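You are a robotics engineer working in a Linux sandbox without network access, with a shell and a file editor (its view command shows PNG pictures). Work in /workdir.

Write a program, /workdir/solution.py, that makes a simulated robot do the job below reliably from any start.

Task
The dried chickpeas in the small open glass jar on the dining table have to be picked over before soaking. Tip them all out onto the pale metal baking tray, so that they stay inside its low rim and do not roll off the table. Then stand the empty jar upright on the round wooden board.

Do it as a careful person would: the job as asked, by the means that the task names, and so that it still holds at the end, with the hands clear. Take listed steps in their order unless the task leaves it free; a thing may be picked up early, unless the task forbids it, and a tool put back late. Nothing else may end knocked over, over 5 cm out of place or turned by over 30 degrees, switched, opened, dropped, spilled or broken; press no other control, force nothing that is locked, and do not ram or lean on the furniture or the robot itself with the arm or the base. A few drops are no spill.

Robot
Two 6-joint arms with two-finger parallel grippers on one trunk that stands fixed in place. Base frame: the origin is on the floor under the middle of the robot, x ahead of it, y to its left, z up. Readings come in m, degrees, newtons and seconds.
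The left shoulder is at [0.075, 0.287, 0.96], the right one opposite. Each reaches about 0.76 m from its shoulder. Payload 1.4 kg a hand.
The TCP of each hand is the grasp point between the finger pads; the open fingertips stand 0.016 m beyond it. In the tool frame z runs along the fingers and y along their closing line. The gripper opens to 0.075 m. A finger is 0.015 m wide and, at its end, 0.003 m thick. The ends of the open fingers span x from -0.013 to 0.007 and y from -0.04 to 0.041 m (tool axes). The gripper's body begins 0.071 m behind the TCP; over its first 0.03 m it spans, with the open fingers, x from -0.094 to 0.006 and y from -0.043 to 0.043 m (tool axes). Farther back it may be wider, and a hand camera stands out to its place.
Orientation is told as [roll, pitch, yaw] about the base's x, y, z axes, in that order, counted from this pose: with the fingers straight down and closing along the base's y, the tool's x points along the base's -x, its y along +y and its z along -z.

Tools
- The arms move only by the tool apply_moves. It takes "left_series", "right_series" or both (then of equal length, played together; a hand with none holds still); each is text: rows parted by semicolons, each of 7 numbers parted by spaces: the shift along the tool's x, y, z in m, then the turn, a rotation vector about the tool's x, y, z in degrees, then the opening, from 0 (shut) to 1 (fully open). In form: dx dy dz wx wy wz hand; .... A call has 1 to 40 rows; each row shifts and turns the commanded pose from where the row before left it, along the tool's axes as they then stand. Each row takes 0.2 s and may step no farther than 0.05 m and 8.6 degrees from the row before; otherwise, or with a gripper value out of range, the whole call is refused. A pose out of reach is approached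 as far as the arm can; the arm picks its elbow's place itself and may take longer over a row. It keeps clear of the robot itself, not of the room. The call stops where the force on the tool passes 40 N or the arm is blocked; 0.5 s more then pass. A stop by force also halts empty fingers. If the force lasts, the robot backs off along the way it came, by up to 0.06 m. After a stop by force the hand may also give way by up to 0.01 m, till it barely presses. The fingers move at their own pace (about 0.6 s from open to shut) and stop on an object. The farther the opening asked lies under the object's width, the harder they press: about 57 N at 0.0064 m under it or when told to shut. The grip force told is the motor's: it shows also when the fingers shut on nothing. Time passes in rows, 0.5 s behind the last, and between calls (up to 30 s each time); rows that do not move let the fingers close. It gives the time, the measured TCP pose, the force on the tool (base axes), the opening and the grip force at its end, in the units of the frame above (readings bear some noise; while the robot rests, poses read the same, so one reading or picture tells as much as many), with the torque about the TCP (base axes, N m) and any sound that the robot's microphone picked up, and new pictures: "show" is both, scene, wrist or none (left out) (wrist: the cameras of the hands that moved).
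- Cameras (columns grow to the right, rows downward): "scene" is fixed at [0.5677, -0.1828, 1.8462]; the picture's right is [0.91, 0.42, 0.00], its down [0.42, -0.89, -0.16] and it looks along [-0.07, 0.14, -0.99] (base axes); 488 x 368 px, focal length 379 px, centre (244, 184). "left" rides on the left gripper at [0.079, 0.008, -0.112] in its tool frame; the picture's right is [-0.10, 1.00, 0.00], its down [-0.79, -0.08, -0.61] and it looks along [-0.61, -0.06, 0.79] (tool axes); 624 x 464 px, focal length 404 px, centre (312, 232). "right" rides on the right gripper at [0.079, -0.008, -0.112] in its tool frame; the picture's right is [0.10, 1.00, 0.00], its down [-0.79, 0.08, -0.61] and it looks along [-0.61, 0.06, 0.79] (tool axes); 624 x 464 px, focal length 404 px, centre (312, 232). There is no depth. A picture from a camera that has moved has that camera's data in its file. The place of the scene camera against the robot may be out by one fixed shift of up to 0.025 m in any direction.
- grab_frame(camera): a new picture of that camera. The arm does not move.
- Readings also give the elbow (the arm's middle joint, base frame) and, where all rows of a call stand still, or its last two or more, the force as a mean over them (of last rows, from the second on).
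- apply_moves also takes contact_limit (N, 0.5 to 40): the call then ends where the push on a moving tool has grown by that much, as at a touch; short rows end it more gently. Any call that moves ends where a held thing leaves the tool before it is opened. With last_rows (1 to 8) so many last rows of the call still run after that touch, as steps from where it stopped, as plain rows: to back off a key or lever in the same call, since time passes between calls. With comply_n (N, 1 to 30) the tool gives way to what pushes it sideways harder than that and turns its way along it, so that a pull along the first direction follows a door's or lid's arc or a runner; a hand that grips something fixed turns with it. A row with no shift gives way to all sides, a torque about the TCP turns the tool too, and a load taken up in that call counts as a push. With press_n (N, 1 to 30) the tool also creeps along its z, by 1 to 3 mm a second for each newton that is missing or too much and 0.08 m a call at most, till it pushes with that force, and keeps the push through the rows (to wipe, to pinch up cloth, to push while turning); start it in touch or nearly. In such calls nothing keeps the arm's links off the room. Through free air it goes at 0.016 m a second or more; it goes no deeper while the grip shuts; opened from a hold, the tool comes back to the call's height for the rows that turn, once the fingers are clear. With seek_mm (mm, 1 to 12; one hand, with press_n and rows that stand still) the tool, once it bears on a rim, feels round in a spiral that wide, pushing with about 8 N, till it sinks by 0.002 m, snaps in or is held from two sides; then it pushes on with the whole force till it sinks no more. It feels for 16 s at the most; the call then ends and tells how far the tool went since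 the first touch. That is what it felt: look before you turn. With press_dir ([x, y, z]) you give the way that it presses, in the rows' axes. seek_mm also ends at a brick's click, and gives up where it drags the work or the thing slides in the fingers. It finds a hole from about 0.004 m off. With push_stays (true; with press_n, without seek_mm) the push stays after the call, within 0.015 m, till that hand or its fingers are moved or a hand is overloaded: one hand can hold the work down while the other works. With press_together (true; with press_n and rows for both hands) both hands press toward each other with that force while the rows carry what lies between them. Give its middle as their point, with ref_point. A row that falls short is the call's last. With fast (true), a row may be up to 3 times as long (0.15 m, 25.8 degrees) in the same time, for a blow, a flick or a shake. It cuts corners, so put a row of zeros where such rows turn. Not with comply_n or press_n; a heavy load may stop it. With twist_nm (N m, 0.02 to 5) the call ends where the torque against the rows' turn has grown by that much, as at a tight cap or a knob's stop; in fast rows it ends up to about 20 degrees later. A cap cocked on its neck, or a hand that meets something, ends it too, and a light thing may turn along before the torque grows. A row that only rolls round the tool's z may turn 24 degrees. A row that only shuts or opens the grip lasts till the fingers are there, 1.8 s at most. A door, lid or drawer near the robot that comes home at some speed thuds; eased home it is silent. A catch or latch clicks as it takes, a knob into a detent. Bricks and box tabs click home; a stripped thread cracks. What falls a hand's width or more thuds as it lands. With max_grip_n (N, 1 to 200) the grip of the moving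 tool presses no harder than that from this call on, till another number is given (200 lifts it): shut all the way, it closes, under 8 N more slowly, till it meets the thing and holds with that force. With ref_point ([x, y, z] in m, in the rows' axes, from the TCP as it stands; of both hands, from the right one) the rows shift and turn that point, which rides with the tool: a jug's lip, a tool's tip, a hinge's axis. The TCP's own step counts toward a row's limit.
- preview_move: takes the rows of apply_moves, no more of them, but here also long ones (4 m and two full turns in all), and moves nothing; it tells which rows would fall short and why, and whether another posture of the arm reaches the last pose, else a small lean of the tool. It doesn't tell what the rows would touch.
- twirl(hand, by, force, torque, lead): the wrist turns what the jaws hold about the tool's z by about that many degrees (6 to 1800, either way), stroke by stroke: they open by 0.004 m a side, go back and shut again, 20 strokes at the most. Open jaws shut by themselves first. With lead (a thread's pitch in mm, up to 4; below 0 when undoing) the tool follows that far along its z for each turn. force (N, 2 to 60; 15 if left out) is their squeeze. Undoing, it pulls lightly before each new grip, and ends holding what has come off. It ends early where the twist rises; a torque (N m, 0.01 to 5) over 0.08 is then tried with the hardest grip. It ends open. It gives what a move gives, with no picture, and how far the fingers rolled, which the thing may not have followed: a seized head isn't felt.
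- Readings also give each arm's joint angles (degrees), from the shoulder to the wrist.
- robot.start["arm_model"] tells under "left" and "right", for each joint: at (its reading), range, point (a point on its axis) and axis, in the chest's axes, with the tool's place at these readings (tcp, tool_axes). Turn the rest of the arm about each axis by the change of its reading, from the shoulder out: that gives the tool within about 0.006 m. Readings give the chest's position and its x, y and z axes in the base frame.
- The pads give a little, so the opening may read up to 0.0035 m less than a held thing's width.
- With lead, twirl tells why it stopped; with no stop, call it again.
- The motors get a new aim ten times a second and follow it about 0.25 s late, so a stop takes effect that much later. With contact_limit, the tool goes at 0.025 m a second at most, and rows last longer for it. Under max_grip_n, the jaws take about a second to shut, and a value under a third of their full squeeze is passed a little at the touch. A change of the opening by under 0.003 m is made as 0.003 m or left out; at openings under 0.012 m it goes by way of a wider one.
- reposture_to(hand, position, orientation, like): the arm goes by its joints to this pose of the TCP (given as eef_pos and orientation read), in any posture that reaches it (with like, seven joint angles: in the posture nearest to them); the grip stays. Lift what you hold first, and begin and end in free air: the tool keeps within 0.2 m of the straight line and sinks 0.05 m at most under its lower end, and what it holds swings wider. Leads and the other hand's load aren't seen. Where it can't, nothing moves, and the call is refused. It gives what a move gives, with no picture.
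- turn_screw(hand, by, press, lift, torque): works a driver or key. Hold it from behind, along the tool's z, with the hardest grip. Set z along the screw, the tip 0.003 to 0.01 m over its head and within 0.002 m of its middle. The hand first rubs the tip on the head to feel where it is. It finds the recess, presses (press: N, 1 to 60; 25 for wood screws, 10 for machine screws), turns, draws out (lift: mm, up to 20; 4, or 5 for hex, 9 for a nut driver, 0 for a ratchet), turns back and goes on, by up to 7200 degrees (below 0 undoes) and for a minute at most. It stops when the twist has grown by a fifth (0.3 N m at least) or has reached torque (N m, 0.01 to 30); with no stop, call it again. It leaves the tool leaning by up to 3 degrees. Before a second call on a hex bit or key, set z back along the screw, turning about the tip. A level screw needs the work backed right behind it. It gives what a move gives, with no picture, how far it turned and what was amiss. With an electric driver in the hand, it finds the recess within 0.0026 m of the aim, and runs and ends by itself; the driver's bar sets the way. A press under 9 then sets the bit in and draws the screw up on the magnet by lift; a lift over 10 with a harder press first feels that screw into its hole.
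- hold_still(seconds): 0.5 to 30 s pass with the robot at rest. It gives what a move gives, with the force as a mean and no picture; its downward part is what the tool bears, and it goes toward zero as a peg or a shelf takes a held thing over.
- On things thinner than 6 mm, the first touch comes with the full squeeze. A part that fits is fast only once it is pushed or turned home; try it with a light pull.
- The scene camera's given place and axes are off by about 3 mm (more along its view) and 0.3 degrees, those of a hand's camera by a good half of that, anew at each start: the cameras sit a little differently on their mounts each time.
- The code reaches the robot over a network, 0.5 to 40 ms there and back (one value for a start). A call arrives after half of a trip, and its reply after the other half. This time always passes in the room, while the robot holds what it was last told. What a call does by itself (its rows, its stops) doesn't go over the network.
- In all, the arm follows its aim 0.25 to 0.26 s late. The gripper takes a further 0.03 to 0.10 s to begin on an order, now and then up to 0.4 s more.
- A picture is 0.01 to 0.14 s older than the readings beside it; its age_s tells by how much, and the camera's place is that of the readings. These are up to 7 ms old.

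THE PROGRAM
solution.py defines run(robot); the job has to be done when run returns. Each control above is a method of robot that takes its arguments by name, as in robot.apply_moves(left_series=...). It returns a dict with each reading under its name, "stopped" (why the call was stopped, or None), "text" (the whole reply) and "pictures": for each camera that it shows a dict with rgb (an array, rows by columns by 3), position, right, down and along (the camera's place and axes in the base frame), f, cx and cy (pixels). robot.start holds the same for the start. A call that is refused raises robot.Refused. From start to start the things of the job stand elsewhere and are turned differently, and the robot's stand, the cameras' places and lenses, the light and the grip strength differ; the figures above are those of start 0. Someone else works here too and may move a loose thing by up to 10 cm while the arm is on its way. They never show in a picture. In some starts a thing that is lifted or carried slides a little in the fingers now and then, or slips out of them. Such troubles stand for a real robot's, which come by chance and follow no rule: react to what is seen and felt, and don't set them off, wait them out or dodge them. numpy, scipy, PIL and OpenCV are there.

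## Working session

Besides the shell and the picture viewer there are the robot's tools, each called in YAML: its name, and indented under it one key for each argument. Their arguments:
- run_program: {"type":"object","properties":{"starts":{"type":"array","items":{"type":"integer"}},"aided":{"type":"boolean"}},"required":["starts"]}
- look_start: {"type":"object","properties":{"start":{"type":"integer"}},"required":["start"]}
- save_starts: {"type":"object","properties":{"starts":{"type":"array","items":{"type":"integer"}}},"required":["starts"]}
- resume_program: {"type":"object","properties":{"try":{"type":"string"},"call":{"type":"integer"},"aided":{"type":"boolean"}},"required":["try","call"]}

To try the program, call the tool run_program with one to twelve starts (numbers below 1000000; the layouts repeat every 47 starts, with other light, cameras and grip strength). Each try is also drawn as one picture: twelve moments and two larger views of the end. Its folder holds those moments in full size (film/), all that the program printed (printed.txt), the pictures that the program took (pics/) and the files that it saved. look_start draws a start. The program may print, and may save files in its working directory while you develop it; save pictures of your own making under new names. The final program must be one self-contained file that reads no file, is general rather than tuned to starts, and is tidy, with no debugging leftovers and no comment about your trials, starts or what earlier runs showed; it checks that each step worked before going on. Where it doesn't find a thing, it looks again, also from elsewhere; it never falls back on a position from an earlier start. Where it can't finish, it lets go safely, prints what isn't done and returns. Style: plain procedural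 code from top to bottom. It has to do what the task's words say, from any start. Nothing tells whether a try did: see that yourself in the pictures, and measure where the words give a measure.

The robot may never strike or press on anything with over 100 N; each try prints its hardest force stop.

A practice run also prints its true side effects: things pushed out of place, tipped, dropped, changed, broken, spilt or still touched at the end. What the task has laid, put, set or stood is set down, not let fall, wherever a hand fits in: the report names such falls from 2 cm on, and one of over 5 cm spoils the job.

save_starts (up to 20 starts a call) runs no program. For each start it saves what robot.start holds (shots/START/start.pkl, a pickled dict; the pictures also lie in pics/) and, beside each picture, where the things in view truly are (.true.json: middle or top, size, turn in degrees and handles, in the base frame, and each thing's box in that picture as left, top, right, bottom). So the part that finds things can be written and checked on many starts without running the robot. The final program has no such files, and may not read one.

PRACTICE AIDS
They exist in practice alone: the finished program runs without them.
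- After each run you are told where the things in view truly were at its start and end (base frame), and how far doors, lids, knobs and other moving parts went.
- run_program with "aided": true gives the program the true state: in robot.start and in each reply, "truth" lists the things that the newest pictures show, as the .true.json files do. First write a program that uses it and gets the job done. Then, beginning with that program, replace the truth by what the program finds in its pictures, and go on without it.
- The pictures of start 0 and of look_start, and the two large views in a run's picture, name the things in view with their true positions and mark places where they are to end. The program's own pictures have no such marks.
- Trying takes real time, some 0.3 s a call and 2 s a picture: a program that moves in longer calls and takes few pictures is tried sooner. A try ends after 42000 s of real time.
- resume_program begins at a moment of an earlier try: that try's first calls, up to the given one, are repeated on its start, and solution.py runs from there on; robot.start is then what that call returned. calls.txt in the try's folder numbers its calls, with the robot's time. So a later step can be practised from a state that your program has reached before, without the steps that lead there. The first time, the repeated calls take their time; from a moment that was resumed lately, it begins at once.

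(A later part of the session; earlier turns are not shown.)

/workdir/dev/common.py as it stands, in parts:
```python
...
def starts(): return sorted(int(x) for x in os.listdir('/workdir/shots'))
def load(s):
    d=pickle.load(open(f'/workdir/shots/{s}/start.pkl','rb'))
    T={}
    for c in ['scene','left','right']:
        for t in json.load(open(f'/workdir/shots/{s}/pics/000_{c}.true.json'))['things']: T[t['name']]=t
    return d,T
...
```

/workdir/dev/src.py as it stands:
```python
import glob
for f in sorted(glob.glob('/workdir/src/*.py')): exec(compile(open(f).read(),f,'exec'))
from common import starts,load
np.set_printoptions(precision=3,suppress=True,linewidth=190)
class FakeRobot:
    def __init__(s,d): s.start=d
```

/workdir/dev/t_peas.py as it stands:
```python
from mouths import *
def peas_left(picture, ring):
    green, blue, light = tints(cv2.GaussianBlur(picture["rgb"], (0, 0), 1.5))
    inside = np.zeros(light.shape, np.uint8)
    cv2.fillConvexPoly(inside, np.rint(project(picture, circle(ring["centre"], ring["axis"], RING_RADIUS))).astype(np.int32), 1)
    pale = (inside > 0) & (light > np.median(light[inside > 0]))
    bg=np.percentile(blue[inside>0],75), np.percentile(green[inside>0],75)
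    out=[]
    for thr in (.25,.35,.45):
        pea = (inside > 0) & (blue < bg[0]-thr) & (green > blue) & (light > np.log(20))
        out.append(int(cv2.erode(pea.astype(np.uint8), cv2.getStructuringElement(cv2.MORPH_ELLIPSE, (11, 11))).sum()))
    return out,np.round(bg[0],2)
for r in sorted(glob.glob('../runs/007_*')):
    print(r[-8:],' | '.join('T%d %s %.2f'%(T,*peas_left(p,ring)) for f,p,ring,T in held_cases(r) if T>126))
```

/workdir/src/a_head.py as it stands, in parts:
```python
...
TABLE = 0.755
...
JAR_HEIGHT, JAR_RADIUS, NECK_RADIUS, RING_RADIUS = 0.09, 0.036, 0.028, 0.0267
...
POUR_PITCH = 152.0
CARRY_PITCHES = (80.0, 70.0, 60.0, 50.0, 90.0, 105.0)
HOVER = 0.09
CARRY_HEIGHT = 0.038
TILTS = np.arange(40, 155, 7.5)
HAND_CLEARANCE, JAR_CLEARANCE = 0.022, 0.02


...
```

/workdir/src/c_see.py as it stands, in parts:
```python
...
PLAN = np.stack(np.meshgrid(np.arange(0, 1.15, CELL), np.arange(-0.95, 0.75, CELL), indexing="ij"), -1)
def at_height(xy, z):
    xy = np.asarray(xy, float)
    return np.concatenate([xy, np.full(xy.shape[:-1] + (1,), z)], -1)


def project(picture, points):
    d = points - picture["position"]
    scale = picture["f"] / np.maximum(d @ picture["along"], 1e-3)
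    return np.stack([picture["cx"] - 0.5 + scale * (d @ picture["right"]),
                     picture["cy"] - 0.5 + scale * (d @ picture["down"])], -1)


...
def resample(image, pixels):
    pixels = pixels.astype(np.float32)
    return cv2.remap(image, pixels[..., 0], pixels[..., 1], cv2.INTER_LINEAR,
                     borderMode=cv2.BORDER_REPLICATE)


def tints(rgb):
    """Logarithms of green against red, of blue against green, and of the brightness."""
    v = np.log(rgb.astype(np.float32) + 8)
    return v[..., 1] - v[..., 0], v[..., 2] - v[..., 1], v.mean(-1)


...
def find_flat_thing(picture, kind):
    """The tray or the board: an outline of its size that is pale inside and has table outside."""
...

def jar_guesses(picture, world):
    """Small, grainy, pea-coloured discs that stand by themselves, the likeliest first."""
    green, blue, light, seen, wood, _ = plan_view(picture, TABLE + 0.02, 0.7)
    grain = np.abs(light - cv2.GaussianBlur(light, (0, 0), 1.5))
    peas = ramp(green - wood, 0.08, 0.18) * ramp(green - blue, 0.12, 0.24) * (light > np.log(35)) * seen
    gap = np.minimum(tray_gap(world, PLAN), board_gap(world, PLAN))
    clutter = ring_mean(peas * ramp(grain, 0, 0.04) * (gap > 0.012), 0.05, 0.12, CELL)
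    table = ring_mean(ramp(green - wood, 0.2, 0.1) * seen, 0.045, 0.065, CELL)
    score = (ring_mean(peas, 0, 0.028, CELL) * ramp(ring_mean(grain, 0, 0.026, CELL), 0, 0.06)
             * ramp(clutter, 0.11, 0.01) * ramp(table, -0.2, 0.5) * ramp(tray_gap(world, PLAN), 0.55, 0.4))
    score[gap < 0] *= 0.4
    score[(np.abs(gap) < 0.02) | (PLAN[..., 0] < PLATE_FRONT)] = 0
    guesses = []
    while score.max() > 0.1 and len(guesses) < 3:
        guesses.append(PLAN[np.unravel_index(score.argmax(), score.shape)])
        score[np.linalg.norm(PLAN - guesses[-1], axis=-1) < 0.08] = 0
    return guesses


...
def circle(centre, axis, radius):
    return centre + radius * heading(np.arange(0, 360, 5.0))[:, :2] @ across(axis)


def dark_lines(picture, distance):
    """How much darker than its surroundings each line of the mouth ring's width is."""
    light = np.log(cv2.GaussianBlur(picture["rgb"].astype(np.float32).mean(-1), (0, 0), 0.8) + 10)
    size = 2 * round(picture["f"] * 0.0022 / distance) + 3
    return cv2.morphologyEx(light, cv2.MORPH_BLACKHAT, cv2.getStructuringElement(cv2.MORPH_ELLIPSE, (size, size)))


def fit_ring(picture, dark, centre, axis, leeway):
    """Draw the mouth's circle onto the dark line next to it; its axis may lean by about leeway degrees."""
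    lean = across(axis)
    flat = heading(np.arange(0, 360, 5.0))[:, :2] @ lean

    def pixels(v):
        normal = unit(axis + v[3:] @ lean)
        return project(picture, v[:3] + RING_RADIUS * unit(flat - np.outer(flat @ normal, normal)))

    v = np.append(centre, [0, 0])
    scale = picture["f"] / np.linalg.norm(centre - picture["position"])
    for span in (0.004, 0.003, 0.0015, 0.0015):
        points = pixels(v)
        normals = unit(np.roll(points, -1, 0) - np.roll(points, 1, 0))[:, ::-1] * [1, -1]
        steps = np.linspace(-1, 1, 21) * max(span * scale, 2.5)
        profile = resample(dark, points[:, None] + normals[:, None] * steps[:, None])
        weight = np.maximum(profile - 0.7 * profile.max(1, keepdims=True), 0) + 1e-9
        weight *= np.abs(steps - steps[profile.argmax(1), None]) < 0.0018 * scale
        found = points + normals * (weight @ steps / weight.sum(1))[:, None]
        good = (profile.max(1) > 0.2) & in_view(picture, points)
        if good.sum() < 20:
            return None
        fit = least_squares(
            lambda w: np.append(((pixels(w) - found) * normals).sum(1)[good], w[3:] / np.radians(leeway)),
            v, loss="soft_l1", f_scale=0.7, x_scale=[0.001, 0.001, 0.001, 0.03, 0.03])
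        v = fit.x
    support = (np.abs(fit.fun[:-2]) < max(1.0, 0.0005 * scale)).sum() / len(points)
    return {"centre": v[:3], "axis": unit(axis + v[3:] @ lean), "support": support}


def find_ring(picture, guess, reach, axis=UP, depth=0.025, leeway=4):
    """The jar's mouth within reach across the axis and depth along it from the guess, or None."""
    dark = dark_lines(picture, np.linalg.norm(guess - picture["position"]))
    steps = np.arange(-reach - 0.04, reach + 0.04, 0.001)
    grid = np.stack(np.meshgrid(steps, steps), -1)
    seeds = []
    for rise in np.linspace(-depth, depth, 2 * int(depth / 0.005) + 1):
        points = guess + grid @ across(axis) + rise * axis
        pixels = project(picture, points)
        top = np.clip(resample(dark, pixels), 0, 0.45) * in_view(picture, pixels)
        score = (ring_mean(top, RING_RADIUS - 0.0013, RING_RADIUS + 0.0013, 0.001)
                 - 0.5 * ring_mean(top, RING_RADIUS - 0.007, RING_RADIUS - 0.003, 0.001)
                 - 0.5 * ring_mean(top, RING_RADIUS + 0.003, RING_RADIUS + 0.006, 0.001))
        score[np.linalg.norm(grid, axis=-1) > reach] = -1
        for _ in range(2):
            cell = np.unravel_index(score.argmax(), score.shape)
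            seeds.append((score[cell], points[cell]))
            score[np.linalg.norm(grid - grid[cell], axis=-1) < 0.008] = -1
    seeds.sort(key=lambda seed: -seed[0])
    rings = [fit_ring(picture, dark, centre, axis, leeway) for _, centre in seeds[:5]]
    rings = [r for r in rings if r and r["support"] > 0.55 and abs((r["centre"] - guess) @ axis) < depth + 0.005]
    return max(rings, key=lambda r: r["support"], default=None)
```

View /workdir/start0/pics/000_scene.png

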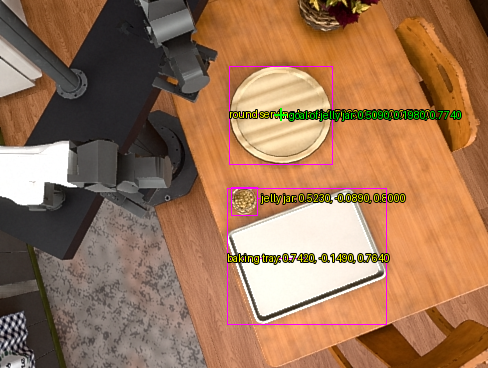

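```bash
cd /workdir; ls runs/007_start1; cat runs/007_start1/printed.txt | cut -c1-200 | head -150; cat dev/scenes.py dev/mouths.py dev/mont.py dev/common.py dev/data.py
```

```text
calls.txt
film
film.png
log.pkl
pics
printed.txt
solution.py
[1]  t 2.8 right x11 at [ 0.2581 -0.3344  1.1106] w 0.0749 gf 0 F [0.8, 1.9, 1.1]
[2]  t 4.9 left x8 at [0.2563 0.3319 1.1099] w 0.0749 gf 0 F [0.8, -1.4, 1.4]
[3] grab_frame scene TRUE jar [0.283, 0.061, 0.8]
    tray [ 0.6639 -0.0879] yaw 45 score 1.00
    board [0.4338 0.2557] yaw 0 score 1.00
    guesses [array([0.276, 0.054])]
[4]  t 9.2 right x18 at [0.2729 0.0547 0.9295] w 0.0749 gf 0 F [-6.6, -4.1, 0.9]
[5] grab_frame right TRUE jar [0.283, 0.061, 0.8]
   ring [0.286  0.0586 0.8471] axis [ 0.09 -0.01  1.  ] sup 0.86
[6]  t 11.2 right x5 at [0.2834 0.0628 0.8797] w 0.0749 gf 0 F [0.7, 0.7, 0.7]
[7] grab_frame right TRUE jar [0.283, 0.061, 0.8]
   ring [0.2914 0.0578 0.8488] axis [ 0.11 -0.03  0.99] sup 0.93
[8]  t 12.6 right x3 at [0.2869 0.059  0.8452] w 0.0749 gf 0 F [-6.0, -1.2, 2.5]
[9] grab_frame right TRUE jar [0.283, 0.061, 0.8]
   ring [0.2937 0.0588 0.8497] axis [0.08 0.03 1.  ] sup 0.81
[10]  t 13.5 right x1 at [0.2906 0.0619 0.8448] w 0.0749 gf 0 F [-3.0, 0.1, 2.5]
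[11] grab_frame right TRUE jar [0.283, 0.061, 0.8]
   ring [0.2936 0.0587 0.8498] axis [0.08 0.02 1.  ] sup 0.85
[12]  t 15.5 right x3 at [0.2938 0.0624 0.8544] w 0.0536 gf 58 F [0.0, -1.6, 2.7]
[13]  t 16.8 right x4 at [0.2915 0.0594 0.8699] w 0.0536 gf 58 F [0.8, 0.8, -4.0]
[14]  t 17.5 right x1 at [0.2899 0.0598 0.8806] w 0.0536 gf 58 F [1.3, -0.7, -4.2]
[15] grab_frame right TRUE jar [0.284, 0.058, 0.826]
   ring [0.2921 0.0603 0.8758] axis [0.09 0.06 0.99] sup 0.72
   HELD mouth [-4.7  2.2  0.8] pitch 155 tilt 4 true-read [-6. -1. -5.]
   spot [ 0.64  -0.086] margin 0.117 152.5 True
[16]  t 21.2 right x13 at [ 0.6213 -0.1507  0.922 ] w 0.0533 gf 56 F [-14.0, -0.3, -3.1]
[17] grab_frame scene TRUE jar [0.634, -0.175, 0.888]
    tray [ 0.6638 -0.0878] yaw 45 score 0.91
[18] grab_frame right TRUE jar [0.634, -0.175, 0.888]
   ring [ 0.6242 -0.1538  0.9205] axis [-0.34  0.52  0.78] sup 0.68
   HELD mouth [-4.1  2.   0.3] pitch 156 tilt 39 true-read [-6.  2.  2.]
[19]  t 22.9 right x4 at [ 0.6439 -0.1357  0.8959] w 0.0533 gf 56 F [-12.7, 0.0, -2.9]
[20]  t 24.3 right x4 at [ 0.659  -0.1221  0.866 ] w 0.0533 gf 56 F [5.4, -0.4, -0.5]
[21]  t 25.6 right x4 at [ 0.6691 -0.1127  0.834 ] w 0.0533 gf 56 F [-5.2, -1.3, -0.8]
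[22]  t 26.9 right x4 at [ 0.6728 -0.0981  0.81  ] w 0.0533 gf 57 F [7.1, 1.4, -0.2]
[23] grab_frame right TRUE jar [0.711, -0.113, 0.825]
   ring [ 0.6764 -0.0988  0.813 ] axis [-0.93  0.35 -0.16] sup 0.78
   HELD mouth [-4.5  1.3 -0.2] pitch 155 tilt 99 true-read [-7.  1.  5.]
[24]  t 28.6 right x5 at [ 0.6678 -0.0914  0.7922] w 0.0533 gf 56 F [-0.4, -0.7, -0.5]
[25]  t 30.1 right x5 at [ 0.6651 -0.0832  0.7815] w 0.0529 gf 55 F [9.6, 3.0, -4.8]
[26]  t 31.6 right x5 at [ 0.6632 -0.0809  0.7972] w 0.0529 gf 55 F [10.6, 4.3, -4.7]
[27] grab_frame right TRUE jar [0.695, -0.068, 0.828]
   ring [ 0.6666 -0.0794  0.8008] axis [-0.86 -0.22 -0.46] sup 0.75
   HELD mouth [-5.   0.6  1. ] pitch 151 tilt 117 true-read [-10.   1.   7.]
[28]  t 33.3 right x5 at [ 0.6623 -0.079   0.8174] w 0.0529 gf 54 F [10.6, 3.0, -6.1]
[29] grab_frame right TRUE jar [0.688, -0.063, 0.853]
   ring [ 0.6652 -0.0772  0.8214] axis [-0.78 -0.27 -0.56] sup 0.82
   HELD mouth [-5.1  0.7  1.2] pitch 151 tilt 124 true-read [-12.   2.   6.]
[30]  t 34.9 right x5 at [ 0.6616 -0.0801  0.8366] w 0.0529 gf 54 F [5.6, 2.8, -6.8]
[31] grab_frame right TRUE jar [0.683, -0.066, 0.878]
   ring [ 0.663  -0.0792  0.841 ] axis [-0.68 -0.25 -0.69] sup 0.78
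   HELD mouth [-4.7  0.3  0.1] pitch 152 tilt 134 true-read [-11.   2.   6.]
[32]  t 36.5 right x5 at [ 0.6605 -0.0806  0.8553] w 0.0529 gf 55 F [4.1, 2.6, -4.2]
[33] grab_frame right TRUE jar [0.676, -0.069, 0.902]
   ring [ 0.6612 -0.0798  0.8599] axis [-0.58 -0.21 -0.78] sup 0.76
   HELD mouth [-4.7  0.5  0.1] pitch 152 tilt 141 true-read [-11.   1.   7.]
[34]  t 38.2 right x5 at [ 0.6607 -0.0807  0.8811] w 0.0529 gf 55 F [2.5, 1.0, -1.3]
[35]  t 39.5 right x4 at [ 0.6607 -0.0807  0.8811] w 0.0529 gf 55 F [1.0, 1.0, -1.1]
[36] grab_frame right TRUE jar [0.669, -0.071, 0.932]
   ring [ 0.6606 -0.0803  0.8853] axis [-0.47 -0.17 -0.87] sup 0.78
   HELD mouth [-4.2  0.4 -0.1] pitch 152 tilt 150 true-read [-12.   2.   8.]
[37]  t 46.1 right x30 at [ 0.6335 -0.1552  0.9332] w 0.0529 gf 54 F [13.1, 0.8, -2.6]
    carry 15.0 ('left', 80.0)
[38]  t 49.0 right x11 at [0.3719 0.0268 0.8913] w 0.0529 gf 54 F [-9.2, -2.0, 0.9]
[39] grab_frame right TRUE jar [0.366, 0.033, 0.839]
   ring [0.3747 0.0254 0.8875] axis [ 0.07 -0.18  0.98] sup 0.75
   HELD mouth [-4.7  1.5 -0.7] pitch 143 tilt 11 true-read [-5. -0. -4.]
[40]  t 50.3 right x3 at [0.3679 0.0274 0.8659] w 0.0529 gf 55 F [-6.6, -1.7, 0.6]
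[41]  t 51.2 right x2 at [0.368  0.0279 0.8633] w 0.0529 gf 55 F [-3.5, -1.7, 1.0]
[42]  t 52.1 right x2 at [0.3681 0.0277 0.8581] w 0.0529 gf 55 F [-3.1, -0.8, 0.7]
[43]  t 53.0 right x2 at [0.3681 0.0281 0.8566] w 0.0529 gf 55 F [-5.2, -2.4, 2.5]
[44]  t 54.0 right x2 at [0.3686 0.0287 0.857 ] w 0.0529 gf 55 F [-3.9, -1.5, 3.4]
[45]  t 54.7 right x1 at [0.3686 0.0286 0.8573] w 0.0529 gf 55 F [-0.4, -0.2, 0.2]
[46]  t 56.0 right x3 at [0.3696 0.0292 0.8569] w 0.0749 gf 0 F [2.8, -0.3, -0.4]
[47]  t 57.7 right x6 at [0.3683 0.029  0.9395] w 0.0749 gf 0 F [0.2, -0.8, -3.0]
[48] grab_frame right TRUE jar [0.355, 0.042, 0.8]
   ring [0.3582 0.0421 0.8497] axis [ 0.08 -0.    1.  ] sup 0.93
[49]  t 58.6 right x1 at [0.3687 0.0291 0.9574] w 0.0749 gf 0 F [0.0, -1.2, -2.6]
[50]  t 63.2 right x20 at [ 0.2595 -0.3331  1.1128] w 0.0749 gf 0 F [-1.4, -2.2, 0.2]
[51] grab_frame scene TRUE jar [0.355, 0.042, 0.8]
    tray [ 0.6639 -0.0878] yaw 45 score 1.00
    board [0.4338 0.2558] yaw 0 score 1.00
    carry 15.0 ('left', 80.0)
[52]  t 66.8 left x14 at [0.3464 0.054  0.9354] w 0.0749 gf 0 F [-5.6, 6.1, -2.7]
[53] grab_frame left TRUE jar [0.355, 0.042, 0.8]
   ring [0.3537 0.0459 0.8475] axis [ 0.03 -0.03  1.  ] sup 0.97
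[54]  t 68.9 left x5 at [0.3516 0.0472 0.8864] w 0.0749 gf 0 F [-4.3, 3.8, 1.4]
[55] grab_frame left TRUE jar [0.355, 0.042, 0.8]
   ring [0.3536 0.0462 0.8457] axis [ 0.03 -0.03  1.  ] sup 0.93
[56]  t 70.7 left x4 at [0.3535 0.0443 0.8472] w 0.0749 gf 0 F [-0.5, 0.3, 2.0]
[57] grab_frame left TRUE jar [0.355, 0.042, 0.8]
   ring [0.3539 0.0447 0.8466] axis [ 0.02 -0.02  1.  ] sup 0.97
[58]  t 72.1 left x3 at [0.3534 0.0449 0.8459] w 0.0551 gf 58 F [0.9, -0.5, 2.4]
[59]  t 73.5 left x4 at [0.3504 0.0474 0.8691] w 0.0551 gf 58 F [1.4, -1.1, -4.6]
[60]  t 74.2 left x1 at [0.3545 0.0445 0.8857] w 0.0551 gf 58 F [6.0, -4.7, -1.3]
[61] grab_frame left TRUE jar [0.355, 0.042, 0.839]
   ring [0.3547 0.0429 0.8857] axis [ 0.01 -0.01  1.  ] sup 0.79
   HELD mouth [-1.2 -1.   0.1] pitch 81 tilt 1 true-read [ 1. -2. -2.]
[62]  t 77.4 left x13 at [0.4348 0.2558 0.9042] w 0.0551 gf 58 F [9.8, -0.8, -0.4]
[63] grab_frame scene TRUE jar [0.436, 0.255, 0.859]
    board [0.4341 0.2562] yaw 0 score 0.80
[64] grab_frame left TRUE jar [0.436, 0.255, 0.859]
   ring [0.4353 0.2557 0.905 ] axis [ 0.01 -0.01  1.  ] sup 0.89
   HELD mouth [-0.7 -0.1 -0.7] pitch 81 tilt 1 true-read [ 1. -1. -1.]
[65]  t 78.7 left x3 at [0.4335 0.2574 0.8853] w 0.0551 gf 57 F [1.3, 0.0, -0.5]
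[66]  t 79.7 left x2 at [0.4338 0.2571 0.8819] w 0.0551 gf 58 F [0.4, -0.1, 1.3]
[67]  t 80.6 left x2 at [0.4338 0.2572 0.8768] w 0.0551 gf 58 F [0.2, -0.3, 0.6]
[68]  t 81.5 left x2 at [0.4334 0.2575 0.8728] w 0.0551 gf 58 F [1.1, -0.9, 0.1]
[69]  t 82.4 left x2 at [0.4339 0.2577 0.8667] w 0.0551 gf 58 F [-1.9, 0.1, -0.1]
[70]  t 83.4 left x2 at [0.4332 0.2577 0.8611] w 0.0551 gf 58 F [-0.9, 0.0, -0.1]
[71]  t 84.3 left x2 at [0.4336 0.2575 0.8608] w 0.0551 gf 58 F [2.1, -0.3, 3.6]
[72]  t 85.2 left x2 at [0.4336 0.2574 0.8606] w 0.0551 gf 58 F [3.5, -0.3, 6.9]
[73]  t 85.9 left x1 at [0.4335 0.2572 0.8609] w 0.0551 gf 58 F [1.8, 0.8, 3.2]
[74]  t 87.7 left x3 at [0.4335 0.2572 0.8611] w 0.0749 gf 0 F [-0.6, 0.5, -0.5]
[75]  t 89.4 left x6 at [0.4183 0.2595 0.9363] w 0.0749 gf 0 F [-0.9, -1.2, -3.4]
[76] grab_frame left TRUE jar [0.437, 0.256, 0.816]
   ring [0.4347 0.2581 0.8617] axis [0.03 0.   1.  ] sup 0.99
[77]  t 92.3 left x11 at [0.258  0.3343 1.1059] w 0.0749 gf 0 F [-0.8, -1.3, -4.8]
[78] grab_frame scene TRUE jar [0.437, 0.256, 0.816]
    tray [ 0.6639 -0.0878] yaw 45 score 1.00
    board [0.4338 0.2557] yaw 0 score 1.00
Done: the chickpeas lie on the tray and the empty jar stands on the board.
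cpu 4.6
from src import *
from ends import pic
import glob,re,os,pickle
def scene_cases(runs):
    for r in runs:
        L=pickle.load(open(r+'/log.pkl','rb')); files=sorted(glob.glob(r+'/pics/*_scene.png'))[1:]
        grabs=[]; last=None; cur={}
        for x in L:
            cur={**cur,**x[2]}
            if x[0]=='grab_frame' and x[1]['camera']=='scene': grabs.append((x[0],x[1],cur))
        for f,(n,kw,rep) in zip(files,grabs):
            t=rep.get('truth'); t=t.get('things',t) if isinstance(t,dict) else t
            T={x['name']:x for x in t or []}
            if 'jelly jar' not in T or min(rep['left_eef_pos'][2],rep['right_eef_pos'][2])<1.05: continue
            c=np.array(T['jelly jar']['centre'])
            if last is not None and np.abs(c-last).max()<.002: continue
            last=c; yield f,pic(f),T
from scenes import *
import sys
from PIL import Image,ImageDraw
def held_cases(r):
    """(file, picture, ring, tilt) for each in-hand look of the pour grip"""
    f=r+'/trace.txt' if os.path.exists(r+'/trace.txt') else r+'/printed.txt'
    lines=open(f).read().split('\n'); files=sorted(glob.glob(r+'/pics/*_right.png'))[1:]; k=-1
    for i,l in enumerate(lines):
        if 'grab_frame right' in l:
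            k+=1
            m=re.search(r'ring \[(.*?)\] axis \[(.*?)\]',lines[i+1]); h=re.search(r'HELD.*pitch (\d+) tilt (\d+)',lines[i+2] if i+2<len(lines) else '')
            if m and h and int(h[1])>120: yield files[k],pic(files[k]),{'centre':np.array(m[1].split(),float),'axis':unit(np.array(m[2].split(),float))},int(h[2])
if __name__=='__main__':
    runs=sys.argv[2:]; W=Image.new('RGB',(8*190,len(runs)*170))
    for j,r in enumerate(runs):
        C=list(held_cases(r)); C=C[:1]+C[-7:]
        for i,(f,p,ring,T) in enumerate(C):
            x,y=project(p,ring['centre']); im=Image.fromarray(p['rgb']).crop((x-114,y-90,x+114,y+114)).resize((190,170)); ImageDraw.Draw(im).text((2,2),'%s T%d'%(r[-4:],T),fill=(0,255,255)); W.paste(im,(i*190,j*170))
    W.save(sys.argv[1])
import sys
from PIL import Image, ImageDraw
out=sys.argv[1]; cols=int(sys.argv[2]); sc=float(sys.argv[3]); fs=sys.argv[4:]
w,h=int(624*sc),int(464*sc)
W=Image.new('RGB',(cols*w,-(-len(fs)//cols)*h))
for i,f in enumerate(fs):
    im=Image.open(f).convert('RGB').resize((w,h),Image.LANCZOS); ImageDraw.Draw(im).text((3,3),'/'.join(f.split('/')[-3::2])[-34:],fill=(0,255,255)); W.paste(im,(i%cols*w,i//cols*h))
W.save(out)
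import pickle,json,glob,os,numpy as np
from PIL import Image
def starts(): return sorted(int(x) for x in os.listdir('/workdir/shots'))
def load(s):
    d=pickle.load(open(f'/workdir/shots/{s}/start.pkl','rb'))
    T={}
    for c in ['scene','left','right']:
        for t in json.load(open(f'/workdir/shots/{s}/pics/000_{c}.true.json'))['things']: T[t['name']]=t
    return d,T
def proj(p,X):
    X=np.asarray(X,float)-p['position']
    z=X@p['along']
    return np.stack([p['cx']+p['f']*(X@p['right'])/z,p['cy']+p['f']*(X@p['down'])/z],-1)
_follow = follow_tilts


def follow_tilts(arm, path, rows):
    for i, joints in enumerate(path):
        _follow(arm, [joints], rows)
        if rows == 5 and 2 <= i < len(path) - 1:
            check_hold(arm)
```

```bash
cd /workdir/runs; for r in 007_*; do echo "== $r: $(grep -c . $r/printed.txt) lines"; grep -n -E "Trouble|Done|STOPPED|SOUND|CRASH" $r/printed.txt | cut -c1-260; done
```

```text
== 007_start0: 65 lines
22:Trouble: the jar has been moved
31:Trouble: the jar is not where it was expected
63:[38]  t 56.9 right x8 at [ 0.6256 -0.1259  0.9192] w 0.0000 gf 44 F [-2.7, -2.3, 0.0] STOPPED stopped in row 8 (right hand): the held thing left the tool; the commanded pose is now the measured one
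64:Trouble: the right arm was stopped: stopped in row 8 (right hand): the held thing left the tool; the commanded pose is now the measured one
== 007_start1: 123 lines
122:Done: the chickpeas lie on the tray and the empty jar stands on the board.
== 007_start10: 20 lines
18:[12]  t 17.5 right x1 at [ 0.4786 -0.0711  0.8888] w 0.0000 gf 46 F [-0.9, 0.4, -0.7] STOPPED stopped in row 1 (right hand): the held thing left the tool; the commanded pose is now the measured one
19:Trouble: the right arm was stopped: stopped in row 1 (right hand): the held thing left the tool; the commanded pose is now the measured one
== 007_start13: 134 lines
98:Trouble: the fingers missed the jar's neck
107:Trouble: the jar is not where it was expected
113:Trouble: the jar is not to be seen
118:Trouble: the jar is not to be seen
123:Trouble: the jar is not to be seen
128:Trouble: the jar is not to be seen
133:Trouble: the jar is not to be seen
== 007_start18: 175 lines
144:Trouble: the fingers missed the jar's neck
153:Trouble: the jar is not where it was expected
159:Trouble: the jar is not to be seen
164:Trouble: the jar is not to be seen
169:Trouble: the jar is not to be seen
174:Trouble: the jar is not to be seen
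== 007_start20: 159 lines
158:Done: the chickpeas lie on the tray and the empty jar stands on the board.
== 007_start28: 160 lines
87:Trouble: the jar has been moved
112:Trouble: a pose is out of the left arm's reach
159:Done: the chickpeas lie on the tray and the empty jar stands on the board.
== 007_start3: 135 lines
134:Done: the chickpeas lie on the tray and the empty jar stands on the board.
== 007_start4: 28 lines
26:[16]  t 20.5 right x11 at [ 0.5206 -0.1076  0.9202] w 0.0000 gf 30 F [0.5, -0.2, 0.3] STOPPED stopped in row 7 (right hand): the held thing left the tool; the commanded pose is now the measured one
27:Trouble: the right arm was stopped: stopped in row 7 (right hand): the held thing left the tool; the commanded pose is now the measured one
== 007_start41: 119 lines
118:Done: the chickpeas lie on the tray and the empty jar stands on the board.
== 007_start44: 135 lines
133:[86]  t 102.4 right x4 at [ 0.286  -0.3175  0.878 ] w 0.0130 gf 0 F [2.3, -0.2, -1.7] STOPPED stopped in row 4 (right hand): the held thing left the tool; the commanded pose is now the measured one
134:Trouble: the right arm was stopped: stopped in row 4 (right hand): the held thing left the tool; the commanded pose is now the measured one
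== 007_start5: 131 lines
87:Trouble: the jar has been moved
130:Done: the chickpeas lie on the tray and the empty jar stands on the board.
```

```bash
cd /workdir/runs; head -42 007_start0/printed.txt | cut -c1-200; python3 - <<'E'
import pickle
L=pickle.load(open('007_start1/log.pkl','rb'))
print(L[11][2].keys()); print(L[11][2]['text'][:1500])
E
```

```text
[1]  t 2.1 right x8 at [ 0.2571 -0.336   1.1095] w 0.0750 gf 0 F [3.0, 2.4, 4.1]
[2]  t 4.9 left x11 at [0.2568 0.3339 1.1103] w 0.0750 gf 0 F [-0.1, -2.7, 0.5]
[3] grab_frame scene TRUE jar [0.523, -0.089, 0.8]
    tray [ 0.7351 -0.1346] yaw 45 score 1.00
    board [0.5039 0.2102] yaw 0 score 1.00
    guesses [array([ 0.516, -0.07 ])]
[4]  t 9.8 right x21 at [ 0.5191 -0.0727  0.9314] w 0.0750 gf 0 F [-5.2, -9.5, 0.6]
[5] grab_frame right TRUE jar [0.523, -0.089, 0.8]
   ring [ 0.5297 -0.089   0.8529] axis [0.08 0.13 0.99] sup 0.93
[6]  t 11.7 right x5 at [ 0.5314 -0.0884  0.886 ] w 0.0750 gf 0 F [-3.3, -4.4, 2.0]
[7] grab_frame right TRUE jar [0.523, -0.089, 0.8]
   ring [ 0.5323 -0.0834  0.8502] axis [0.1  0.13 0.99] sup 0.97
[8]  t 13.4 right x4 at [ 0.5377 -0.0848  0.8641] w 0.0750 gf 0 F [-0.4, -0.8, 4.3]
[9] grab_frame right TRUE jar [0.526, -0.087, 0.803]
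   ring [ 0.5425 -0.0763  0.8508] axis [0.17 0.18 0.97] sup 0.89
[10]  t 14.4 right x2 at [ 0.5481 -0.0784  0.8616] w 0.0750 gf 0 F [-4.1, -7.1, 5.3]
[11] grab_frame right TRUE jar [0.533, -0.083, 0.806]
   ring [ 0.5543 -0.0686  0.8527] axis [0.3  0.26 0.92] sup 0.83
[12]  t 15.5 right x2 at [ 0.559  -0.0696  0.8585] w 0.0750 gf 0 F [-0.8, -2.8, 4.5]
[13] grab_frame right TRUE jar [0.539, -0.078, 0.808]
   ring [ 0.5659 -0.0585  0.8535] axis [0.41 0.34 0.85] sup 0.89
Trouble: the jar has been moved
[14]  t 17.4 right x6 at [ 0.5553 -0.0734  0.9249] w 0.0750 gf 0 F [3.7, 5.0, -2.1]
[15]  t 25.2 right x36 at [ 0.2595 -0.3367  1.1093] w 0.0750 gf 0 F [0.9, -2.0, 1.7]
[16] grab_frame scene TRUE jar [0.521, -0.089, 0.8]
    tray [ 0.7352 -0.1345] yaw 45 score 1.00
    board [0.504  0.2101] yaw 0 score 1.00
[17]  t 30.9 right x25 at [ 0.5699 -0.0609  0.9364] w 0.0750 gf 0 F [5.3, 5.4, -0.9]
[18] grab_frame right TRUE jar [0.521, -0.089, 0.8]
   ring None
Trouble: the jar is not where it was expected
[19]  t 32.0 right x1 at [ 0.5688 -0.0623  0.9405] w 0.0750 gf 0 F [-3.1, -5.1, -1.6]
[20]  t 38.5 right x30 at [ 0.2605 -0.3355  1.1104] w 0.0750 gf 0 F [0.6, 0.5, 2.1]
[21] grab_frame scene TRUE jar [0.521, -0.089, 0.8]
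    tray [ 0.7352 -0.1345] yaw 45 score 1.00
    board [0.504  0.2099] yaw 0 score 1.00
    guesses [array([ 0.512, -0.066])]
[22]  t 43.6 right x21 at [ 0.515  -0.0691  0.9326] w 0.0750 gf 0 F [-2.7, -6.5, 0.7]
[23] grab_frame right TRUE jar [0.521, -0.089, 0.8]
   ring [ 0.5284 -0.089   0.8534] axis [0.08 0.14 0.99] sup 0.89
[24]  t 45.5 right x5 at [ 0.53   -0.0879  0.8855] w 0.0750 gf 0 F [-2.9, -4.0, 1.6]
[25] grab_frame right TRUE jar [0.521, -0.089, 0.8]
dict_keys(['stopped', 'text', 'clock', 'left_eef_pos', 'left_orientation', 'left_ft_force', 'left_mean force', 'left_torque', 'left_gripper_width', 'left_gripper_force', 'left_joint angles', 'left_elbow', 'right_eef_pos', 'right_orientation', 'right_ft_force', 'right_mean force', 'right_torque', 'right_gripper_width', 'right_gripper_force', 'right_joint angles', 'right_elbow', "right joints allow a turn about the tool's z of", 'chest position', 'chest axes', 'truth', 'pictures'])
clock: 15.5
left_eef_pos: [0.2561, 0.3323, 1.1096]
left_orientation: [0.1, -34.9, 10.1]
left_ft_force: [0.7, -1.3, 1.8]
left_mean force: [1.05, -1.34, 1.77]
left_torque: [0.01, 0.03, 0.04]
left_gripper_width: 0.0749
left_gripper_force: 0.1
left_joint angles: [-8.9, -29.6, 0.0, 99.0, 75.8, 90.8, 1.0]
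left_elbow: [-0.0491, 0.2828, 1.189]
right_eef_pos: [0.2938, 0.0624, 0.8544]
right_orientation: [-6.7, 68.4, -53.4]
right_ft_force: [0.0, -1.6, 2.7]
right_mean force: [-0.67, -0.65, 2.38]
right_torque: [-0.05, -0.04, -0.03]
right_gripper_width: 0.0536
right_gripper_force: 58.3
right_joint angles: [34.1, 60.2, 0.0, 79.8, 63.1, 23.4, 67.7]
right_elbow: [0.2659, -0.1599, 1.091]
right joints allow a turn about the tool's z of: [50.0, -190.0]
chest position: [-0.0001, 0.0002, 0.96]
chest axes: [[1.0, 0.0, 0.0], [0.0, 1.0, 0.0], [0.0, 0.0, 1.0]]
```

```bash
cd /workdir; cp -r src src_v1; python3 - <<'E'
import re
def sub(f,a,b):
    s=open(f).read(); assert s.count(a)==1,(f,a,s.count(a)); open(f,'w').write(s.replace(a,b))

sub('src/a_head.py','''CARRY_PITCHES = (80.0, 70.0, 60.0, 50.0, 90.0, 105.0)
HOVER = 0.09
CARRY_HEIGHT = 0.038
TILTS = np.arange(40, 155, 7.5)
HAND_CLEARANCE, JAR_CLEARANCE = 0.022, 0.02
''','''# The pitches for carrying, and how well the camera sees the jar and the fingers hold it at each.
CARRY_PITCHES = {80.0: 1.0, 90.0: 0.95, 70.0: 0.85, 105.0: 0.8, 60.0: 0.55, 50.0: 0.3, 40.0: 0.15}
HOVER, NEAR = 0.09, 0.032
CARRY_HEIGHT = 0.038
TILTS = np.arange(25, 155, 7.5)
HAND_CLEARANCE, JAR_CLEARANCE = 0.022, 0.022
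''')

sub('src/c_see.py','''def jar_guesses(picture, world):
    """Small, grainy, pea-coloured discs that stand by themselves, the likeliest first."""''','''def peaks(score, places, least):
    """The places of the three highest separate peaks above the least score."""
    found = []
    while score.max() > least and len(found) < 3:
        found.append(places[np.unravel_index(score.argmax(), score.shape)])
        score = score * (np.linalg.norm(places - found[-1], axis=-1) > 0.07)
    return found


def pea_guesses(picture, world):
    """Small, grainy, pea-coloured discs that stand by themselves, the likeliest first."""''')
sub('src/c_see.py','''    guesses = []
    while score.max() > 0.1 and len(guesses) < 3:
        guesses.append(PLAN[np.unravel_index(score.argmax(), score.shape)])
        score[np.linalg.norm(PLAN - guesses[-1], axis=-1) < 0.08] = 0
    return guesses
''','''    return peaks(score, PLAN, 0.1)


def dark_lines(picture, distance):
    """How much darker than its surroundings each line of the mouth ring's width is."""
    light = np.log(cv2.GaussianBlur(picture["rgb"].astype(np.float32).mean(-1), (0, 0), 0.8) + 10)
    size = 2 * round(picture["f"] * 0.0022 / distance) + 3
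    return cv2.morphologyEx(light, cv2.MORPH_BLACKHAT, cv2.getStructuringElement(cv2.MORPH_ELLIPSE, (size, size)))


def mouth_guesses(picture, near):
    """Dark rings of the mouth's size around this place, the clearest first."""
    steps = np.arange(-0.2, 0.2, 0.002)
    grid = near + np.stack(np.meshgrid(steps, steps), -1)
    dark = np.clip(dark_lines(picture, 1.0), 0, 0.2)
    top = resample(dark, project(picture, at_height(grid, TABLE + JAR_HEIGHT)))
    y, x = np.mgrid[-17:18, -17:18] * 0.002
    off_ring = np.hypot(x, y) - RING_RADIUS
    on, beside = np.abs(off_ring) < 0.0016, (np.abs(off_ring + 0.007) < 0.002) | (np.abs(off_ring - 0.006) < 0.0015)
    arcs = []
    for angle in np.arange(8) * np.pi / 4:
        arc = np.cos(np.arctan2(y, x) - angle) > np.cos(np.pi / 8)
        kernel = on * arc / (on * arc).sum() - 0.7 * beside * arc / (beside * arc).sum()
        arcs.append(cv2.filter2D(top, -1, kernel.astype(np.float32)))
    return peaks(np.sort(arcs, 0)[:6].mean(0) * (np.linalg.norm(grid - near, axis=-1) < 0.16), grid, 0.045)
''')
s=open('src/c_see.py').read()
i=s.rindex('def dark_lines'); j=s.index('def fit_ring')
s=s[:i]+s[j:]
s=s.replace('r["support"] > 0.55','r["support"] > 0.5')
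s=s.rstrip('\n')+'''


def shows_peas(picture, ring):
    """Whether a yellowish patch as large as a pea lies inside the jar's mouth."""
    green, blue, light = tints(cv2.GaussianBlur(picture["rgb"], (0, 0), 1.5))
    rim = np.rint(project(picture, circle(ring["centre"], ring["axis"], RING_RADIUS))).astype(np.int32)
    inside = cv2.fillConvexPoly(np.zeros(light.shape, np.uint8), rim, 1) > 0
    pea = inside & (blue < np.percentile(blue[inside], 75) - 0.35) & (green > blue) & (light > np.log(20))
    return cv2.erode(pea.astype(np.uint8), cv2.getStructuringElement(cv2.MORPH_ELLIPSE, (11, 11))).sum() > 20
'''
open('src/c_see.py','w').write(s)
E
cd dev; python3 t_peas.py; cat > t_guess.py <<'E'
from src import *
import sys
for s in starts():
    d,T=load(s); pic=d['pictures']['scene']
    world={k:find_flat_thing(pic,k) for k in('tray','board')}
    jar=np.array(T['jelly jar']['centre'][:2])
    G=pea_guesses(pic,world); M=mouth_guesses(pic,jar+[.04,.03])
    print(s,jar,'peas',[np.round(g-jar,2).tolist() for g in G],'mouth',[np.round(g-jar,2).tolist() for g in M])
E
python3 t_guess.py
```

```text
7_start0 
7_start1 T134 [1193, 714, 237] -0.07 | T141 [0, 0, 0] -0.06 | T150 [0, 0, 0] -0.07
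_start10 
_start13 T128 [2155, 1777, 1258] -0.04 | T136 [486, 339, 199] -0.03 | T145 [0, 0, 0] -0.03 | T152 [0, 0, 0] -0.04
_start18 T133 [2368, 2074, 1202] -0.01 | T140 [307, 224, 158] 0.00 | T147 [0, 0, 0] 0.00
_start20 T132 [1754, 1497, 715] 0.02 | T142 [184, 153, 125] 0.02 | T149 [0, 0, 0] 0.02
_start28 T130 [1729, 1407, 1048] -0.06 | T137 [0, 0, 0] -0.06 | T145 [0, 0, 0] -0.06 | T154 [0, 0, 0] -0.06
7_start3 T130 [3942, 3299, 1780] -0.04 | T137 [625, 429, 220] -0.03 | T145 [0, 0, 0] -0.03 | T153 [0, 0, 0] -0.05
7_start4 
_start41 T134 [740, 596, 424] -0.04 | T143 [0, 0, 0] -0.03 | T151 [0, 0, 0] -0.03
_start44 T128 [2593, 2291, 1590] -0.01 | T137 [892, 754, 528] -0.01 | T144 [0, 0, 0] -0.01 | T152 [0, 0, 0] -0.01
7_start5 T129 [2587, 1921, 917] -0.07 | T138 [1546, 923, 484] -0.07 | T145 [0, 0, 0] -0.08
0 [ 0.523 -0.089] peas [[-0.01, 0.02]] mouth []
1 [0.283 0.061] peas [[-0.01, -0.01]] mouth [[-0.0, -0.02], [0.12, 0.06]]
2 [ 0.372 -0.043] peas [[0.0, -0.0], [0.09, 0.15], [0.07, 0.39]] mouth [[0.0, -0.01]]
3 [0.368 0.033] peas [[-0.01, -0.01]] mouth [[-0.01, -0.01]]
4 [ 0.371 -0.035] peas [[-0.01, 0.0], [-0.2, -0.43]] mouth [[-0.01, -0.0]]
5 [0.359 0.034] peas [[0.01, 0.01]] mouth [[0.01, 0.01]]
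6 [0.407 0.014] peas [[-0.01, 0.02]] mouth [[-0.01, 0.01]]
7 [ 0.443 -0.059] peas [[0.01, 0.01]] mouth []
8 [ 0.391 -0.101] peas [[0.02, -0.0], [0.04, 0.55], [-0.18, -0.34]] mouth [[0.02, 0.0]]
9 [0.324 0.055] peas [[-0.0, 0.02]] mouth [[-0.11, -0.0]]
10 [ 0.484 -0.07 ] peas [[-0.0, 0.01]] mouth [[0.01, 0.0]]
11 [0.379 0.025] peas [[0.01, 0.0]] mouth [[0.01, -0.0]]
12 [0.514 0.03 ] peas [[0.0, 0.01]] mouth [[0.0, 0.02]]
13 [0.389 0.133] peas [[-0.01, -0.01]] mouth [[-0.01, -0.01]]
14 [ 0.573 -0.041] peas [[0.01, 0.0]] mouth []
15 [ 0.424 -0.068] peas [[-0.01, -0.02], [-0.24, -0.37]] mouth [[-0.0, -0.02]]
16 [0.385 0.062] peas [[-0.01, 0.01]] mouth [[-0.01, 0.01]]
17 [ 0.419 -0.02 ] peas [[0.0, -0.01], [0.16, 0.09], [0.12, 0.33]] mouth [[0.0, -0.01]]
18 [0.554 0.089] peas [[-0.01, 0.01]] mouth [[-0.01, 0.0]]
19 [0.357 0.08 ] peas [[0.0, -0.01]] mouth [[0.0, -0.01], [-0.02, -0.09]]
20 [ 0.229 -0.196] peas [[-0.0, -0.01]] mouth []
21 [0.356 0.076] peas [[-0.0, 0.0], [0.18, 0.12], [0.22, 0.31]] mouth [[-0.0, 0.0]]
22 [ 0.464 -0.085] peas [[-0.02, 0.01]] mouth [[-0.02, 0.0]]
23 [ 0.455 -0.093] peas [[-0.01, -0.01], [0.06, 0.55], [-0.28, -0.3]] mouth [[-0.01, -0.0]]
24 [0.392 0.068] peas [[0.01, 0.0]] mouth [[0.01, -0.0]]
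25 [ 0.383 -0.012] peas [[0.01, -0.01], [-0.19, -0.35]] mouth [[0.01, -0.01]]
26 [0.396 0.   ] peas [[0.01, -0.01]] mouth [[0.01, -0.01], [-0.08, -0.03]]
27 [ 0.464 -0.076] peas [[0.02, -0.01]] mouth []
28 [ 0.575 -0.032] peas [[0.01, -0.01]] mouth [[0.01, -0.01]]
29 [ 0.372 -0.021] peas [[0.0, 0.02]] mouth [[0.0, 0.02]]
30 [ 0.474 -0.011] peas [[0.02, 0.01], [0.12, 0.17], [0.17, 0.32]] mouth [[0.01, 0.0]]
31 [ 0.339 -0.042] peas [[-0.02, 0.01]] mouth [[-0.01, 0.0]]
32 [ 0.346 -0.055] peas [[-0.0, 0.02]] mouth [[0.0, 0.02]]
33 [0.315 0.043] peas [[0.01, -0.0], [-0.13, -0.46]] mouth []
34 [ 0.379 -0.024] peas [[0.02, 0.0], [-0.18, -0.39]] mouth [[0.02, -0.0]]
35 [0.463 0.025] peas [[0.01, -0.0]] mouth [[0.01, -0.0]]
36 [ 0.322 -0.044] peas [[0.01, -0.02], [-0.13, -0.39]] mouth [[0.01, -0.02]]
37 [ 0.42  -0.033] peas [[-0.02, -0.01]] mouth [[-0.01, -0.01]]
38 [ 0.411 -0.023] peas [[-0.02, -0.0]] mouth []
39 [0.344 0.003] peas [[0.01, 0.02]] mouth [[0.01, 0.02]]
40 [ 0.337 -0.009] peas [[-0.03, -0.0]] mouth [[-0.02, -0.0]]
41 [0.404 0.154] peas [[0.0, -0.0]] mouth [[0.0, -0.01]]
42 [ 0.449 -0.097] peas [[-0.01, -0.0], [-0.26, -0.29]] mouth [[-0.0, 0.0]]
43 [0.358 0.064] peas [[-0.0, 0.01]] mouth [[-0.0, 0.01]]
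44 [ 0.213 -0.229] peas [[-0.01, -0.0]] mouth [[-0.01, -0.01]]
45 [0.392 0.033] peas [[-0.01, -0.0], [-0.17, -0.42]] mouth [[-0.01, -0.0]]
46 [ 0.52  -0.068] peas [[0.0, 0.01], [0.06, 0.17]] mouth [[0.01, 0.01]]
47 [ 0.523 -0.089] peas [[0.01, -0.01]] mouth [[0.01, -0.01]]
48 [0.283 0.061] peas [[-0.0, -0.02], [0.15, 0.49]] mouth [[0.0, -0.03]]
49 [ 0.372 -0.043] peas [[-0.0, -0.01]] mouth []
50 [0.368 0.033] peas [[-0.02, -0.0], [-0.2, -0.49]] mouth [[-0.02, -0.01]]
57 [ 0.484 -0.07 ] peas [[-0.01, 0.01]] mouth [[-0.01, 0.0]]
60 [0.389 0.133] peas [[0.02, -0.01]] mouth [[0.01, -0.01]]
67 [ 0.229 -0.196] peas [[0.01, 0.01]] mouth [[0.01, 0.03]]
107 [0.389 0.133] peas [[-0.0, -0.01]] mouth [[0.0, -0.01]]
114 [ 0.229 -0.196] peas [[-0.01, 0.01]] mouth [[-0.0, 0.01]]
154 [0.389 0.133] peas [[0.02, -0.0]] mouth []
161 [ 0.229 -0.196] peas [[0.01, -0.01]] mouth []
201 [0.389 0.133] peas [[0.02, 0.01], [0.24, -0.07], [0.16, 0.01]] mouth [[0.01, 0.01]]
208 [ 0.229 -0.196] peas [[0.0, -0.02]] mouth []
```

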